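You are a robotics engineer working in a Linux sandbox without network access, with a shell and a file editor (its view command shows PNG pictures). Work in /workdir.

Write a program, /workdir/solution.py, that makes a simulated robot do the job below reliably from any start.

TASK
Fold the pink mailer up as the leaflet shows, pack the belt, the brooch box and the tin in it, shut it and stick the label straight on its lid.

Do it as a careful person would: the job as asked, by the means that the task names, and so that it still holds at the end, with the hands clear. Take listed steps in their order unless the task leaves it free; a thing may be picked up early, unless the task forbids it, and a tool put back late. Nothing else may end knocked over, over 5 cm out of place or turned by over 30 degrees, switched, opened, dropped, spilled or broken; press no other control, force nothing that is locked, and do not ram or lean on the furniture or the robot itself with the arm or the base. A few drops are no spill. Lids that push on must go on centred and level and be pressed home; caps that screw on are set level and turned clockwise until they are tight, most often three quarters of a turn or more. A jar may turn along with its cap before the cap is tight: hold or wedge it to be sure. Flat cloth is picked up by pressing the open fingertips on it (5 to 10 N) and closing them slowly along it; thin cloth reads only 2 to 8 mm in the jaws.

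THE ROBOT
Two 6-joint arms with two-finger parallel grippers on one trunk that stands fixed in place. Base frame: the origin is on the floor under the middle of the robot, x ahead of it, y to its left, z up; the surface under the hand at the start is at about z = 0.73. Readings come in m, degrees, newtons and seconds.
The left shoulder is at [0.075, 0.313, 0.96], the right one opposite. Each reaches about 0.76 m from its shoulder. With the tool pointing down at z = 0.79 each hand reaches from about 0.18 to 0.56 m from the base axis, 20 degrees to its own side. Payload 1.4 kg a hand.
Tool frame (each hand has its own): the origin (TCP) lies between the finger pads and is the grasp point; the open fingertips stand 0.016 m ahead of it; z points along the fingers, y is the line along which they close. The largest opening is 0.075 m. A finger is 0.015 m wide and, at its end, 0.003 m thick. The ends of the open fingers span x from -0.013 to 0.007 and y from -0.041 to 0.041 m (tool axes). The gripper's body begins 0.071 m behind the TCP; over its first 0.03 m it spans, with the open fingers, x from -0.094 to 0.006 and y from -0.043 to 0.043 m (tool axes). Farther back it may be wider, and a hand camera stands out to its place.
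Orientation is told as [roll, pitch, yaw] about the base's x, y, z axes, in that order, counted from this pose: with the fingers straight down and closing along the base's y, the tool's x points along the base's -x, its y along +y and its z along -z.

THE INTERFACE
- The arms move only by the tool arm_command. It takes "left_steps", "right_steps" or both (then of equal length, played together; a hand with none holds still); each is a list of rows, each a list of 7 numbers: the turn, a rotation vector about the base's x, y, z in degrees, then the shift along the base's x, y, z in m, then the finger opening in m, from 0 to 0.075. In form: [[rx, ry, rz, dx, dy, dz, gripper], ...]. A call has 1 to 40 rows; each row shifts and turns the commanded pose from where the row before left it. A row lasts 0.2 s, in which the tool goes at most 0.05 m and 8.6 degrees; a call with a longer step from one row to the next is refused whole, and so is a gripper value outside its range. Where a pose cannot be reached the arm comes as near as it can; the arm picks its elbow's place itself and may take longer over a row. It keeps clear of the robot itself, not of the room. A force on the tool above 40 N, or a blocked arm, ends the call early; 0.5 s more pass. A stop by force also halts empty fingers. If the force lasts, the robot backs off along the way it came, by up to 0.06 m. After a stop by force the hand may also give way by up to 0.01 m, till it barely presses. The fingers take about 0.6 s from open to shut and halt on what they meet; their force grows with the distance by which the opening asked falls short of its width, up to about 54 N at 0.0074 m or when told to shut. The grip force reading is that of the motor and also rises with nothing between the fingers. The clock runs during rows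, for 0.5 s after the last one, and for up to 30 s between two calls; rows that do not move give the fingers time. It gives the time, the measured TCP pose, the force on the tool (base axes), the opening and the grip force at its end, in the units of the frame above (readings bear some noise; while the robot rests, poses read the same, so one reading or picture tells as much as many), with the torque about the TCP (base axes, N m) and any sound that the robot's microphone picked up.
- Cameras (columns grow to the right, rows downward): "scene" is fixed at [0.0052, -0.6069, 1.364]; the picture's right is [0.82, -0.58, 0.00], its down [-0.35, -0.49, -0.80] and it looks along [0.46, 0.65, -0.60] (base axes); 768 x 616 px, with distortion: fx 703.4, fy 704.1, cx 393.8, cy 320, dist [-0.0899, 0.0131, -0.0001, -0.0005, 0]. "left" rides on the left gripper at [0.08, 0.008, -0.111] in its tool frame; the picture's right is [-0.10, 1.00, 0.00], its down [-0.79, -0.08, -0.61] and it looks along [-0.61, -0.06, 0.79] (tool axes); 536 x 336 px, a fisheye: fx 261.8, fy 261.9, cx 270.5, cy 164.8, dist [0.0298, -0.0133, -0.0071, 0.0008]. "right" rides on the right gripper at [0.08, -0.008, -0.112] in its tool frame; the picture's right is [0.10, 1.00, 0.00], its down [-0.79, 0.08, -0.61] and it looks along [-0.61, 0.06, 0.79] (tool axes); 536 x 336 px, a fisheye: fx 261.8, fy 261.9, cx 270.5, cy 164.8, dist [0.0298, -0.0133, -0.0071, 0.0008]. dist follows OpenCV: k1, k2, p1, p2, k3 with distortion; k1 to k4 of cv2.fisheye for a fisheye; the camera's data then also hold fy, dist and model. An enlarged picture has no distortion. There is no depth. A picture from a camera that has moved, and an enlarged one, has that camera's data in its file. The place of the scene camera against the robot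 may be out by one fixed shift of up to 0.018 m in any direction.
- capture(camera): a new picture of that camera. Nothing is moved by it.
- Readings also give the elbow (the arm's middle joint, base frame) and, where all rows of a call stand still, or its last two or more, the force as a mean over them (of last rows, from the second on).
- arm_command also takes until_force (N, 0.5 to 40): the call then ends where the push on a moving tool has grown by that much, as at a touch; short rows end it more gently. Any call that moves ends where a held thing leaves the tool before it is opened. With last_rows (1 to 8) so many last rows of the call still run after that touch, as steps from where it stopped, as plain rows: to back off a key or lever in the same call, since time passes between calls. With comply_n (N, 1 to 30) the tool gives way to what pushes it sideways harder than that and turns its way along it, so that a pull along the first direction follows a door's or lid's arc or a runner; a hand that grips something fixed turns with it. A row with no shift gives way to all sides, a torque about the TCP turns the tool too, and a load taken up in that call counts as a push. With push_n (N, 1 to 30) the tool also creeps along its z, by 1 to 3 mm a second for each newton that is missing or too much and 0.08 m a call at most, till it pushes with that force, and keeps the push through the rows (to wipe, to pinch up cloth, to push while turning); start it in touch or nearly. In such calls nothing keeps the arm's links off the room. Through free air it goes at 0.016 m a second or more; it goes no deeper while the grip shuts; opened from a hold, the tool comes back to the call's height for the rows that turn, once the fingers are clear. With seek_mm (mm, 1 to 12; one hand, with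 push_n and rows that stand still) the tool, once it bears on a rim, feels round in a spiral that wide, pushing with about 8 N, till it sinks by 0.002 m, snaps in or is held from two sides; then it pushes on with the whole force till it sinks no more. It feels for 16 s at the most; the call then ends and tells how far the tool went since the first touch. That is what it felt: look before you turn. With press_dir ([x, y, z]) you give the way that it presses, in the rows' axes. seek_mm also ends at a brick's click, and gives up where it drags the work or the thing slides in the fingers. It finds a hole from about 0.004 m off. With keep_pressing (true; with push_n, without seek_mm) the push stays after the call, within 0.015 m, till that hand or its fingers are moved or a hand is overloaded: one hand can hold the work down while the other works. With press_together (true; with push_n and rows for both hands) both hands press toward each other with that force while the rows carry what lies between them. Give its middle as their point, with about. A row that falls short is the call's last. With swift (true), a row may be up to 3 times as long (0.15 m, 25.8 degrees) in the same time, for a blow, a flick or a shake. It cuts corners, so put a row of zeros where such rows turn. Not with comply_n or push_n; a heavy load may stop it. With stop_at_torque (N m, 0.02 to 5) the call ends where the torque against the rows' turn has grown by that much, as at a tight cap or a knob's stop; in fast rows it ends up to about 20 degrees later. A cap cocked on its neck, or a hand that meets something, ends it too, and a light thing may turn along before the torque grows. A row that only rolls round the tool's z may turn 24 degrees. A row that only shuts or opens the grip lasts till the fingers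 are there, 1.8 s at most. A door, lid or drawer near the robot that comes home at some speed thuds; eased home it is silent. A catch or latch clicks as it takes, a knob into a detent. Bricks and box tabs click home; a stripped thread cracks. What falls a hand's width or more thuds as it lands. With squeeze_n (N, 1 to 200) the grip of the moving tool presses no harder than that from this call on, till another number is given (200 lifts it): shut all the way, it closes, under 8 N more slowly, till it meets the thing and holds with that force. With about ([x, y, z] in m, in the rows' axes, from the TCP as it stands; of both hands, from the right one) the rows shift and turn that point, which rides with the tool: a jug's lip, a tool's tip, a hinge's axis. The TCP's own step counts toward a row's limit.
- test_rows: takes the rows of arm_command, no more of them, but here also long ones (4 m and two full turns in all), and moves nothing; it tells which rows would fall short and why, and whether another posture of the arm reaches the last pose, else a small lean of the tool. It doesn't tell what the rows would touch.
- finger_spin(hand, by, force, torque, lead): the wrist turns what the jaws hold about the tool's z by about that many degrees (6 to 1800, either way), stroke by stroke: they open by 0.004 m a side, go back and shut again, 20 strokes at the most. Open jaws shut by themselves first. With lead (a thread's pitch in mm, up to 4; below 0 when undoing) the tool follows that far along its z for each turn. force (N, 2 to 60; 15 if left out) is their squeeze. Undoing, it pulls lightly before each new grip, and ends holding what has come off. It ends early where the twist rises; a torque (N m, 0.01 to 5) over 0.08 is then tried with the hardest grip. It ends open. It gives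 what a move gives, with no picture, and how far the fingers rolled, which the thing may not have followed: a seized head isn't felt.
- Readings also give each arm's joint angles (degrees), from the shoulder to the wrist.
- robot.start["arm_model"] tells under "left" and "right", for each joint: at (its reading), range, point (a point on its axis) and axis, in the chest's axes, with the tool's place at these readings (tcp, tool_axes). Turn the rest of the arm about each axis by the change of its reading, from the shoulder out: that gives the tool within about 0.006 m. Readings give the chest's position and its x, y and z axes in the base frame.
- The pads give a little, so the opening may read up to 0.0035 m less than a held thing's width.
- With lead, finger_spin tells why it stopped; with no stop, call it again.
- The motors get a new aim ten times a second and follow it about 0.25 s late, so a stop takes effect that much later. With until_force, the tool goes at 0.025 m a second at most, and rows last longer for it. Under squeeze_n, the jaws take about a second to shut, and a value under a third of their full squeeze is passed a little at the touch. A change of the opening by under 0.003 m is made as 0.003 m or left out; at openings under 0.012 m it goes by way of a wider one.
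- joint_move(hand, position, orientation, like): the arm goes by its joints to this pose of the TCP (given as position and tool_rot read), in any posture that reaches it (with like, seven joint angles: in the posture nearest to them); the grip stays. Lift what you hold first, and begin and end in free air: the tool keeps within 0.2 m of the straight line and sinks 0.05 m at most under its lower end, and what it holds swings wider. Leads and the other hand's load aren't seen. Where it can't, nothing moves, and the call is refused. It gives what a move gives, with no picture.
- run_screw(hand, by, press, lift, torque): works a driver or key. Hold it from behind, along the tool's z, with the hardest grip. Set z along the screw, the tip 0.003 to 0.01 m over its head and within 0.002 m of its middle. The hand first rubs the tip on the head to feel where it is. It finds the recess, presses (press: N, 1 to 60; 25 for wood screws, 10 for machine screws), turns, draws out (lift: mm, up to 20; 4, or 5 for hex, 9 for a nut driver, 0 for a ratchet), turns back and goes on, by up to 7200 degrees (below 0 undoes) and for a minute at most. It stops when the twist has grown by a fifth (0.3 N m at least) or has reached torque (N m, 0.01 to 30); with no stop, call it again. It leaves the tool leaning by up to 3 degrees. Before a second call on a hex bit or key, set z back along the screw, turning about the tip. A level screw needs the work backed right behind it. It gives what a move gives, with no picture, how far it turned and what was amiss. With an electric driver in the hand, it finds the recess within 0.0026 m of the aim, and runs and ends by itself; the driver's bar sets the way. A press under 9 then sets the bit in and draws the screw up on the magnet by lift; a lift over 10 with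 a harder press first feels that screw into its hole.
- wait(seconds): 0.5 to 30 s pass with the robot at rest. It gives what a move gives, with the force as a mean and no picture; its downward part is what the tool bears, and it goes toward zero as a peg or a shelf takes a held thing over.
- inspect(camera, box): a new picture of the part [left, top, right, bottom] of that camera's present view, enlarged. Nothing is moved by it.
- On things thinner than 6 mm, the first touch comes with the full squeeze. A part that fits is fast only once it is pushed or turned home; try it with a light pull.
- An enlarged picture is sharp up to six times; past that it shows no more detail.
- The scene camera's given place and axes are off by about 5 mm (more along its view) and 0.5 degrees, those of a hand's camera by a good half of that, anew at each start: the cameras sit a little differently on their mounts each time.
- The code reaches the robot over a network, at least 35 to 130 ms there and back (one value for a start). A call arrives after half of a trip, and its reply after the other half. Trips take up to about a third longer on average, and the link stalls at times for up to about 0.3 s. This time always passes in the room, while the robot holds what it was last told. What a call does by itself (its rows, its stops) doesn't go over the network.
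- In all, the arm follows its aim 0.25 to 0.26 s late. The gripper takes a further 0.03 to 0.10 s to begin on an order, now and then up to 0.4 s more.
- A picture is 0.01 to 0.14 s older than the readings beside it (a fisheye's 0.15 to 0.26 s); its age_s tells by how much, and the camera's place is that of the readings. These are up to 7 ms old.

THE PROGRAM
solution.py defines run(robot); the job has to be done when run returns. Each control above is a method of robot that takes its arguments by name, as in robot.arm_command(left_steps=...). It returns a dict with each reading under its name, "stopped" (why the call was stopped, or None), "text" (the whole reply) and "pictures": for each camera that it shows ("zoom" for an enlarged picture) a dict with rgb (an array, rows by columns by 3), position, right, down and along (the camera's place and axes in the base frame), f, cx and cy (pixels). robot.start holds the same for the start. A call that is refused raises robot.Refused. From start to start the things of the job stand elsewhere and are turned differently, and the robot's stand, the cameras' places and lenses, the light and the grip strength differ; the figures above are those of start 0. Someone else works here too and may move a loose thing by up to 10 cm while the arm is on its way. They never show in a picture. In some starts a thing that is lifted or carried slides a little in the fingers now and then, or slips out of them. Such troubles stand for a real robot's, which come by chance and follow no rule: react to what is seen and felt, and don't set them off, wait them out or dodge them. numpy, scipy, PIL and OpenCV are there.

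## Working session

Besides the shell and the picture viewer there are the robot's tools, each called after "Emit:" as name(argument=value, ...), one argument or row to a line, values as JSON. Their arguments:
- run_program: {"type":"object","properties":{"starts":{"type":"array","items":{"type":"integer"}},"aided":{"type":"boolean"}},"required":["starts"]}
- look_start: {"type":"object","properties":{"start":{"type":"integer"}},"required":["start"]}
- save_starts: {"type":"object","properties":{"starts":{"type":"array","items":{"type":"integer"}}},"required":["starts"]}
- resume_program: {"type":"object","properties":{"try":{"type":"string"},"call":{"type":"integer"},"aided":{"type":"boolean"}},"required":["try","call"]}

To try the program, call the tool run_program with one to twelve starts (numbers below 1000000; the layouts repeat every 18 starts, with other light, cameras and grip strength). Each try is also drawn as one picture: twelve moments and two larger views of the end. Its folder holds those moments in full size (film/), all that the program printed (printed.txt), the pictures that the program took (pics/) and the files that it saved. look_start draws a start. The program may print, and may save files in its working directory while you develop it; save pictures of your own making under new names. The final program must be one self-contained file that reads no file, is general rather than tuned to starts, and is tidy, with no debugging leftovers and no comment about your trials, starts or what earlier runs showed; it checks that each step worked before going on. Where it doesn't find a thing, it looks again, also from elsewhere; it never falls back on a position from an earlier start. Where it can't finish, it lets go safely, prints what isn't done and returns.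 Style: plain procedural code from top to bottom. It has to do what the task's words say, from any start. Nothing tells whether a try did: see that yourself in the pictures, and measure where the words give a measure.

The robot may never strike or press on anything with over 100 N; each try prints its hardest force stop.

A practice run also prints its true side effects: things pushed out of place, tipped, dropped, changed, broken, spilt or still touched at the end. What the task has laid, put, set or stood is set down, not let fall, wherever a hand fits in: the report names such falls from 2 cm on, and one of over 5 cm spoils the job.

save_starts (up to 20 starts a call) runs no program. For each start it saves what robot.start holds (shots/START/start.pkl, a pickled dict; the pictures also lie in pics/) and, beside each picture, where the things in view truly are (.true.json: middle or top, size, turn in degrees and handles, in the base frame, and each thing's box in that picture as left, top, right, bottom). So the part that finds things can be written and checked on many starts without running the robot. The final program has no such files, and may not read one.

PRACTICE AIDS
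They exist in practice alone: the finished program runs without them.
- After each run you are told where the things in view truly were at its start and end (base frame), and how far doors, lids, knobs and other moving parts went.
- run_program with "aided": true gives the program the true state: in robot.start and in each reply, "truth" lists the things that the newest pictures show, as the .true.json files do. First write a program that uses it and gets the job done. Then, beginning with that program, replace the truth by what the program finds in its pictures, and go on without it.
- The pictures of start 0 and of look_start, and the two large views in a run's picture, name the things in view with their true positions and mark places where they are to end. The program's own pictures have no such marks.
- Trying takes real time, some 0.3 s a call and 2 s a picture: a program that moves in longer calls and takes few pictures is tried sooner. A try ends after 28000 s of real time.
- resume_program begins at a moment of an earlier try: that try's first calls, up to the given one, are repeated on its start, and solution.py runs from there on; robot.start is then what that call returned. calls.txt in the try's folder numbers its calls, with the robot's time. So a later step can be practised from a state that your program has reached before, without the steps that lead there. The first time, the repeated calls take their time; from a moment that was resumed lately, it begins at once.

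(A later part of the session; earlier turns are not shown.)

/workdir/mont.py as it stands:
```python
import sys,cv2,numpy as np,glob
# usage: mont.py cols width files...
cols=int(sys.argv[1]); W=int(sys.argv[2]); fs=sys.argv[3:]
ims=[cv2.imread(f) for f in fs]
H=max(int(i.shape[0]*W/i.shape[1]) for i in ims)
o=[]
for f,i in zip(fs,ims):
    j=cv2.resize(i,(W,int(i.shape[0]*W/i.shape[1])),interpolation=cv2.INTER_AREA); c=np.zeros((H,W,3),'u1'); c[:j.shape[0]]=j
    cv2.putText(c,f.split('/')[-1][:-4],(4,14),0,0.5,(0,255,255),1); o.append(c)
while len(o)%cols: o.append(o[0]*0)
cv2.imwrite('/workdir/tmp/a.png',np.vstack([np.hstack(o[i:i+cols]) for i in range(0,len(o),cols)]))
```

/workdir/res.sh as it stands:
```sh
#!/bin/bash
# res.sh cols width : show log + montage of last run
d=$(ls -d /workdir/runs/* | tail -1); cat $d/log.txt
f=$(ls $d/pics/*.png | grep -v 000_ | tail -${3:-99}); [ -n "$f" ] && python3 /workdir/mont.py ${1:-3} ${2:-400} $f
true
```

```bash
cd /workdir && ./res.sh 5 320
```

```text
404 ===== 7 s_lroll
404 plan left 202.2
409 rocked r aim [ 42.4 -52.3  42.8] is [ 42.9 -51.7  44.6] M[352 -68 745] -89 t6 bw=62 fw=90 lfe=95 rfe=93 row=3 rwt=3
414 under l aim [-199.2   -0.    34.8] is [-198.5    1.3   35.1] M[356 -65 733] -89 t1 bw=62 fw=90 lbe=91 lfe=95 liw=8 low=18 lwt=9 rfe=93 row=1 rwt=1
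417 roll 0.0 [] l aim [-156.    0.   90.] is [-154.3    1.4   91.5] M[356 -65 733] -89 t1 fw=90 lbe=91 lfe=95 liw=8 low=50 lwt=9 rfe=93 row=1 rwt=1
420 roll 0.0 [] l aim [-90.9   0.  108.5] is [-87.    0.3 109.7] M[356 -65 733] -89 t1 fw=90 lbe=91 lfe=95 liw=6 low=88 lwt=7 rfe=93 row=1 rwt=1
423 roll 10.6 [] l aim [-60.1  -0.   98. ] is [-57.6   0.4  99.9] M[356 -65 733] -89 t1 fw=90 lbe=92 lfe=96 liw=14 low=91 lwt=30 rfe=93 row=1 rwt=1
426 roll 46.7 [] l aim [-45.1   0.   70.4] is [-38.6   0.2  70.3] M[356 -65 733] -89 t1 bw=62 fw=90 lbe=96 lfe=95 liw=18 low=89 lwt=70 rfe=93 row=1
429 roll 44.1 [] l aim [-47.5   0.   50.2] is [-41.5   2.   65.5] M[356 -65 733] -89 t1 bw=63 fw=90 lbe=97 lfe=95 liw=21 low=89 lwt=71 rfe=93 row=1
432 roll 30.0 [] l aim [-59.4   0.   33.5] is [-53.3   1.9  64.7] M[356 -65 733] -89 t1 bw=63 fw=90 lbe=100 lfe=97 liw=20 low=91 lwt=70 rfe=93 row=1
435 roll 12.2 [] l aim [-78.   0.  25.] is [-70.1   2.5  64.1] M[356 -65 733] -89 t1 bw=63 fw=90 lbe=101 lfe=103 liw=19 low=91 lwt=70 rfe=93 row=1
438 squeezed 0.0 [] l aim [-78.   0.  25.] is [-76.9   3.1  63.8] M[356 -65 732] -89 t1 bw=63 fw=90 lbe=102 lfe=106 liw=19 low=91 lwt=70 rfe=93 row=1
441 opened l aim [-83.7   0.   25. ] is [-65.9   3.   65.4] M[356 -65 732] -89 t1 bw=63 fw=90 lbe=95 lfe=95 liw=19 low=88 lwt=72 rfe=93 row=1
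444 sync M[356 -65 732] -89 t1 fw=90 lbe=88 lfe=95 liw=11 low=79 lwt=50 rfe=93 row=1 rwt=1
447 sync M[356 -65 732] -89 t1 bw=63 fw=90 lbe=88 lfe=95 low=51 rfe=93 row=1 rwt=1
448 ===== 8 
```

View /workdir/tmp/a.png

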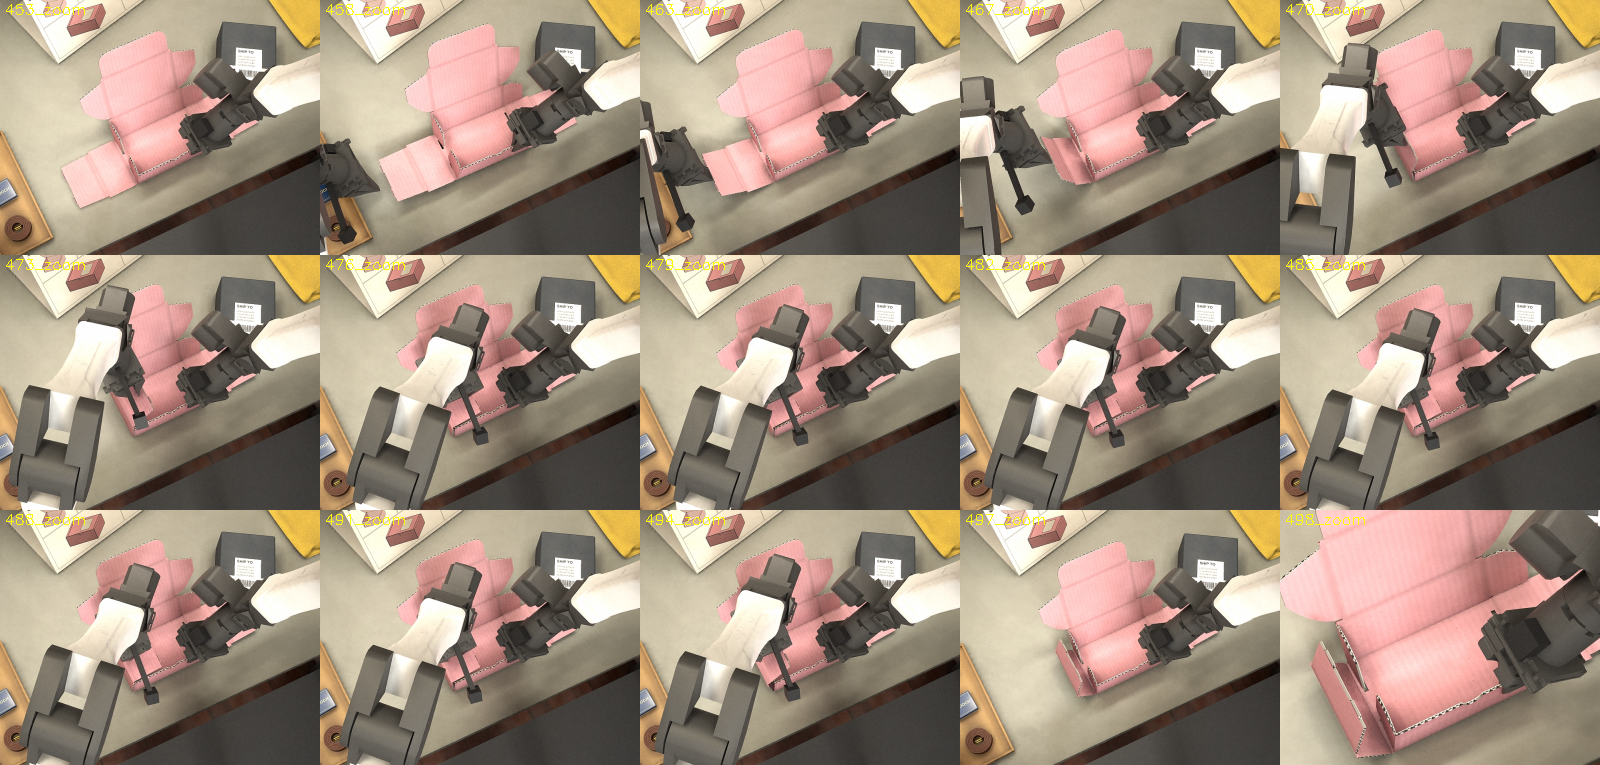

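```bash
cd /workdir && wc -l src/*.py exp.py dev/*.py devwrap.py && cat build.sh
```

```text
  153 src/10_geometry.py
  160 src/20_motion.py
  303 src/30_model.py
  233 src/40_vision.py
   88 src/50_start.py
   64 src/60_moves.py
  144 exp.py
   17 dev/cal.py
   24 dev/cal2.py
   51 dev/devlib.py
   40 dev/dry.py
   27 dev/explain.py
   11 dev/fr.py
   21 dev/lay.py
   17 dev/ld.py
    5 dev/lib.py
   17 dev/rect.py
   10 dev/rep.py
   35 dev/s_back.py
   27 dev/s_blade.py
   21 dev/s_pry.py
   32 dev/t_ba.py
   14 dev/t_search.py
    9 dev/tips.py
   13 dev/trk.py
   30 devwrap.py
 1566 total
#!/bin/bash
# build.sh [run call]   (STOP=n: stop before step n)
cd /workdir
if [ -n "$1" ]; then R="('$(ls -d /workdir/runs/$1*|head -1)',$2)"; else R=None; fi
(cat src/*.py dev/devlib.py ${EXP-exp.py}; echo; echo "RESUME=$R; STOP=${STOP-99}"; cat devwrap.py) > solution.py
```

```bash
cd /workdir && cat src/10_geometry.py src/20_motion.py
```

```text
"""Fold a roll-end mailer, pack three things in it, shut it and label it.

Lengths are in millimetres and angles in degrees, except where the robot is spoken to.
The mailer's own frame has its origin on the table under the middle of its base,
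X to the right, Y toward the lid and Z up.
"""
import cv2
import numpy as np
from scipy.optimize import least_squares
from scipy.spatial import ConvexHull
from scipy.spatial.transform import Rotation

HANDS = ("left", "right")
UP = np.array([0.0, 0.0, 1.0])
STATE = {}


class Failed(Exception):
    """A step did not work and cannot be mended."""


# ---------------------------------------------------------------- small geometry

def sin(a):
    return np.sin(np.radians(a))


def cos(a):
    return np.cos(np.radians(a))


def vec(*v):
    return np.array(v, float)


def unit(v):
    v = np.asarray(v, float)
    return v / np.linalg.norm(v, axis=-1, keepdims=True)


def dot(a, b):
    return (a * b).sum(-1, keepdims=True)


def cross(a, b):
    return a[..., [1, 2, 0]] * b[..., [2, 0, 1]] - a[..., [2, 0, 1]] * b[..., [1, 2, 0]]


def angle_of(x, y):
    return np.degrees(np.arctan2(y, x))


def skew(v):
    return vec([0, -v[2], v[1]], [v[2], 0, -v[0]], [-v[1], v[0], 0])


def turn(rotvec):
    """Rotation matrix of a rotation vector."""
    angle = np.linalg.norm(rotvec)
    if angle < 1e-9:
        return np.eye(3)
    k = skew(np.asarray(rotvec, float) / angle)
    return np.eye(3) + sin(angle) * k + (1 - cos(angle)) * k @ k


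def rotvec(R):
    return np.degrees(Rotation.from_matrix(R).as_rotvec())


def axes(z, x):
    """Tool axes with the fingers along z and the camera's side as near to x as can be."""
    z = unit(z)
    x = unit(x - z * dot(z, x))
    return np.stack([x, cross(z, x), z], -1)


def wrap(angle, period=360):
    return (angle + period / 2) % period - period / 2


# ---------------------------------------------------------------- the arms' kinematics
# A pose is that of the middle of the fingertips, which stand TIP ahead of the robot's TCP.
# These functions take one pose or an array of them.

TIP = 16.0
SIDE = {"left": -1, "right": 1}
SHOULDER = {"left": vec(60, 300, 960), "right": vec(60, -300, 960)}
UPPER_ARM, FOREARM, WRIST, HAND, ROLL_OFFSET, ELBOW_BEND = 264.0, 252.3, 74.0, 182.1, 44.5, 13.75
JOINT_LOW = vec(-148, -88, ELBOW_BEND, -88, 2, -118)
JOINT_HIGH = vec(173, 118, 175, 88, 178, 118)
STIFFNESS = vec(75, 70, 70, 20, 12, 10) * np.pi / 180      # N m a degree
TOOL_DOWN = np.diag([-1.0, 1.0, -1.0])


def forward(hand, q):
    """Fingertip position, tool axes, joint axes and joint points at the joint angles q."""
    s = SIDE[hand]
    q = np.split(q, 6, -1)
    out = cos(s * q[0]) * (1, 0, 0) + sin(s * q[0]) * (0, 1, 0)
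    across = cross(UP, out)
    a1 = 90 - q[1]
    a2 = a1 - q[2] + ELBOW_BEND
    a3 = a2 - q[3] - ELBOW_BEND
    shoulder = SHOULDER[hand] + 20 * out
    elbow = shoulder + UPPER_ARM * (cos(a1) * out + sin(a1) * UP)
    wrist = elbow + FOREARM * (cos(a2) * out + sin(a2) * UP)
    link = cos(a3) * out + sin(a3) * UP
    centre = wrist + WRIST * link
    k = cross(link, across)
    z = cos(s * (90 - q[4])) * link + sin(s * (90 - q[4])) * across
    x = -cos(s * q[5]) * k - sin(s * q[5]) * cross(z, k)
    return (centre + HAND * z + ROLL_OFFSET * x, np.stack([x, cross(z, x), z], -1),
            np.stack([s * UP + 0 * z, across, across, across, -s * k, s * z], -2),
            np.stack([SHOULDER[hand] + 0 * z, shoulder, elbow, wrist, centre, centre], -2))


def inverse(hand, p, R):
    """Joint angles for a pose, and how far they keep from their limits (below 0: out of reach)."""
    s = SIDE[hand]
    x, z = R[..., 0], R[..., 2]
    centre = p - HAND * z - ROLL_OFFSET * x - SHOULDER[hand]
    out = unit(centre * (1, 1, 0))
    across = cross(UP, out)
    link = unit(z - across * dot(z, across))
    wrist = centre - WRIST * link
    r, h = dot(wrist, out) - 20, wrist[..., 2:]
    span = np.hypot(r, h)
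    bend = np.arccos(np.clip((UPPER_ARM ** 2 + span ** 2 - FOREARM ** 2) / (2 * UPPER_ARM * span), -1, 1))
    a1 = angle_of(r, h) + np.degrees(bend)
    a2 = angle_of(r - UPPER_ARM * cos(a1), h - UPPER_ARM * sin(a1))
    a3 = angle_of(dot(link, out), link[..., 2:])
    k = cross(link, across)
    q = np.concatenate([s * angle_of(out[..., :1], out[..., 1:2]), 90 - a1, a1 - a2 + ELBOW_BEND,
                        wrap(a2 - a3 - ELBOW_BEND), 90 - s * angle_of(dot(z, link), dot(z, across)),
                        s * angle_of(-dot(x, k), -dot(x, cross(z, k)))], -1)
    return q, np.concatenate([q - JOINT_LOW, JOINT_HIGH - q, UPPER_ARM + FOREARM - span], -1).min(-1)


def jacobian(hand, q, point=None):
    """Shift (mm) and turn (degrees) of a point on the tool for a degree of each joint."""
    p, _, joint_axes, points = forward(hand, q)
    levers = (p if point is None else point)[..., None, :] - points
    return np.concatenate([np.radians(cross(joint_axes, levers)), joint_axes], -1).swapaxes(-1, -2)


def gravity_torque(hand, q):
    """Rough torque (N m) that the arm's own weight puts on each joint."""
    _, R, joint_axes, points = forward(hand, q)
    centres = (points + np.roll(points, -1, -2)) / 2
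    centres[..., 5, :] = points[..., 5, :] + R @ vec(10, 0, 70)
    borne = np.triu(np.ones((6, 6))) * 9.81 * vec(0, 1.2, 1.0, 0.45, 0.35, 0.7)
    levers = borne @ centres - borne.sum(1)[:, None] * points
    return dot(cross(levers, -UP), joint_axes)[..., 0] / 1000


# ---------------------------------------------------------------- moving the arms
# Paths are planned for the true fingertips. The commands differ from them by the calibrated
# errors of the joints, by what the soft joints need to push with a given force, and by their friction.

ARM = {}
# Rows: the joints' offsets, their sag for each N m, and the shift and turn of the camera on its mount.
USUAL_ERRORS = np.array([[0] * 6, [0, 0.06, 0.07, 0.45, 0.4, 0], [0] * 6], float)
ERROR_SPREAD = np.array([[2] * 6, [0, 0.03, 0.05, 0.2, 0.2, 0], [3, 3, 3, 0.3, 0.3, 0.3]])
FLEX = vec(0.06, 0.06, 0.07, 0.45, 0.4, 0.4)             # degrees a N m by which the links give, unseen by the motors
FRICTION = vec(0.2, 0.45, 0.4, 0.35, 0.25, 0.25)       # degrees by which a joint trails its command


def start_arms(robot):
    STATE.update(robot=robot, reply=robot.start)
    for hand in HANDS:
        ARM[hand] = dict(zip(("offset", "sag", "mount"), USUAL_ERRORS))
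        restart_arm(hand, 1000 * robot.start[hand + "_finger_gap"])


def pose(p, R, gap=0.0, force=(0, 0, 0), finger=0):
    """A waypoint. With finger +1 or -1, p is the end of that finger's pad instead of the middle."""
    return dict(p=np.asarray(p, float) - finger * gap / 2 * R[..., 1], R=R, gap=float(gap),
                force=np.asarray(force, float), finger=finger)


def read_pose(hand):
    reply = STATE["reply"]
    R = Rotation.from_euler("xyz", reply[hand + "_tool_rot"], degrees=True).as_matrix() @ TOOL_DOWN
    return 1000 * vec(*reply[hand + "_position"]) + TIP * R[:, 2], R


def read_joints(hand):
    return inverse(hand, *read_pose(hand))[0]


def joint_error(hand, q, load=0.0):
    """By how much the joints truly stand off their readings, while they push with these torques."""
    return ARM[hand]["offset"] + ARM[hand]["sag"] * gravity_torque(hand, q) - FLEX * load


def true_pose(hand):
    q = read_joints(hand)
    return forward(hand, q + joint_error(hand, q, ARM[hand]["load"]))[:2]


def read_gap(hand):
    return 1000 * STATE["reply"][hand + "_finger_gap"]


def restart_arm(hand, gap):
    """Take the pose that the arm reads as the one it is commanded to, as after a stop."""
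    ARM[hand].update(command=read_pose(hand), q=read_joints(hand), drift=np.zeros(6), trim=np.zeros(6), load=0.0)
    ARM[hand]["aim"] = pose(*true_pose(hand), min(gap, 75))


def between(a, b, t):
    w = {k: a[k] + t * (b[k] - a[k]) for k in ("p", "gap", "force", "finger")}
    return {**b, **w, "R": turn(t * rotvec(b["R"] @ a["R"].T)) @ a["R"]}


def push_torque(hand, q, way):
    """The joints' torques for a waypoint's force; less if the arm would lag so far as to count as blocked."""
    contact = way["p"] + way["finger"] * way["gap"] / 2 * way["R"][..., 1]
    torque = np.degrees(way["force"] @ jacobian(hand, q, contact)[..., :3, :]) / 1000
    return torque / np.maximum(1, np.abs(torque / STIFFNESS).max(-1, keepdims=True) / 7.5)


def as_commanded(hand, way):
    """The pose that the robot is told for a waypoint, which is the one that its own guard looks at."""
    q = inverse(hand, way["p"], way["R"])[0]
    torque = push_torque(hand, q, way)
    return pose(*forward(hand, q - joint_error(hand, q, torque) + torque / STIFFNESS)[:2], way["gap"])


def rows_to(hand, way):
    """The rows of arm_command that take a hand to one waypoint close by."""
    arm = ARM[hand]
    q, margin = inverse(hand, way["p"], way["R"])
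    if margin < 0:
        raise Failed(f"a place is out of the {hand} arm's reach")
    torque = push_torque(hand, q, way)
    q = q - joint_error(hand, q, torque)
    arm["drift"] = np.clip(arm["drift"] + (q - arm["q"]) / 0.25, -1, 1)
    arm["trim"] = arm["trim"] * np.exp(-np.abs(q - arm["q"]) / 3)
    p, R = forward(hand, q + torque / STIFFNESS + FRICTION * arm["drift"] + arm["trim"])[:2]
    p0, R0 = arm["command"]
    shift = (p - TIP * R[:, 2]) - (p0 - TIP * R0[:, 2])
    arm.update(command=(p, R), aim=way, q=q, load=torque)
    return [*rotvec(R @ R0.T), *(shift / 1000), float(np.clip(way.get("shut", way["gap"]), 0, 75)) / 1000]


def send(rows, **options):
    """Play rows; those that are too long for the robot are split."""
    plan = {hand: [] for hand in rows}
    for step in zip(*rows.values()):
        parts = int(max(max(np.linalg.norm(r[:3]) / 8.4, np.linalg.norm(r[3:6]) / 0.048) for r in step)) + 1
        for hand, r in zip(rows, step):
            plan[hand] += [[float(v) / parts for v in r[:6]] + [r[6]]] * parts
    count = len(next(iter(plan.values())))
    for first in range(0, count, 40):
        steps = {hand + "_steps": r[first:first + 40] for hand, r in plan.items()}
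        verdict = STATE["robot"].test_rows(**steps)["text"]
        if "fall short" in verdict:
            note("SHORT", verdict)  #dev
            raise Failed("the arms cannot make a move: " + verdict)
        STATE["reply"] = STATE["robot"].arm_command(**steps, **options)
        if STATE["reply"]["stopped"]:
            note("STOP", STATE["reply"]["stopped"])  #dev
            for hand in rows:
                restart_arm(hand, ARM[hand]["aim"]["gap"])
            return False
    return True


def move(paths, speed=20.0, spin=6.0, push=4.0, rest=1, **options):
    """Lead one hand or both through waypoints, at so many mm, degrees and newtons a row. False if stopped."""
    paths = {hand: [ARM[hand]["aim"]] + (path if isinstance(path, list) else [path]) for hand, path in paths.items()}
    longest = max(map(len, paths.values()))
    paths = {hand: path + path[-1:] * (longest - len(path)) for hand, path in paths.items()}
    rows = {hand: [] for hand in paths}
    for i in range(1, longest):
        count = max(max(np.linalg.norm(path[i]["p"] - path[i - 1]["p"]) / speed,
                        np.linalg.norm(rotvec(path[i]["R"] @ path[i - 1]["R"].T)) / spin,
                        np.linalg.norm(path[i]["force"] - path[i - 1]["force"]) / push,
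                        abs(path[i]["gap"] - path[i - 1]["gap"]) / 25) for path in paths.values())
        count = max(1, int(np.ceil(count - 1e-6)))
        for hand, path in paths.items():
            rows[hand] += [rows_to(hand, between(path[i - 1], path[i], (k + 1) / count)) for k in range(count)]
    for hand in rows:
        rows[hand] += [[0.0] * 6 + rows[hand][-1][6:]] * rest
    return send(rows, **options)


def jump(hand, way):
    """Go by the joints to a pose in free air; this also tells the robot the exact command."""
    q = inverse(hand, way["p"], way["R"])[0]
    q = q - joint_error(hand, q)
    p, R = forward(hand, q)[:2]
    STATE["reply"] = STATE["robot"].joint_move(
        hand=hand, position=[float(v) for v in (p - TIP * R[:, 2]) / 1000],
        orientation=[float(v) for v in Rotation.from_matrix(R @ TOOL_DOWN).as_euler("xyz", degrees=True)],
        like=[float(v) for v in np.insert(q, 2, 0)])
    ARM[hand].update(command=(p, R), aim=dict(way, gap=ARM[hand]["aim"]["gap"]), q=q, drift=np.zeros(6), trim=np.zeros(6))


def settle(hand, tolerance=1.0):
    """In free air, nudge the joints until the fingertips are where they are meant to be."""
    arm = ARM[hand]
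    for _ in range(4):
        lag = arm["q"] - read_joints(hand)
        slope = jacobian(hand, arm["q"])[:3]
        if np.linalg.norm(slope @ lag) < tolerance:
            break
        large = np.linalg.norm(slope * lag, axis=0) > tolerance / 2
        arm["trim"] = arm["trim"] + np.where(large & (lag * arm["drift"] > 0), lag, 0)
        arm["drift"] = np.where(large, np.sign(lag), arm["drift"])
        send({hand: [rows_to(hand, arm["aim"])]})
    note("settle", hand, _, jacobian(hand, arm["q"])[:3] @ (arm["q"] - read_joints(hand)))  #dev
```

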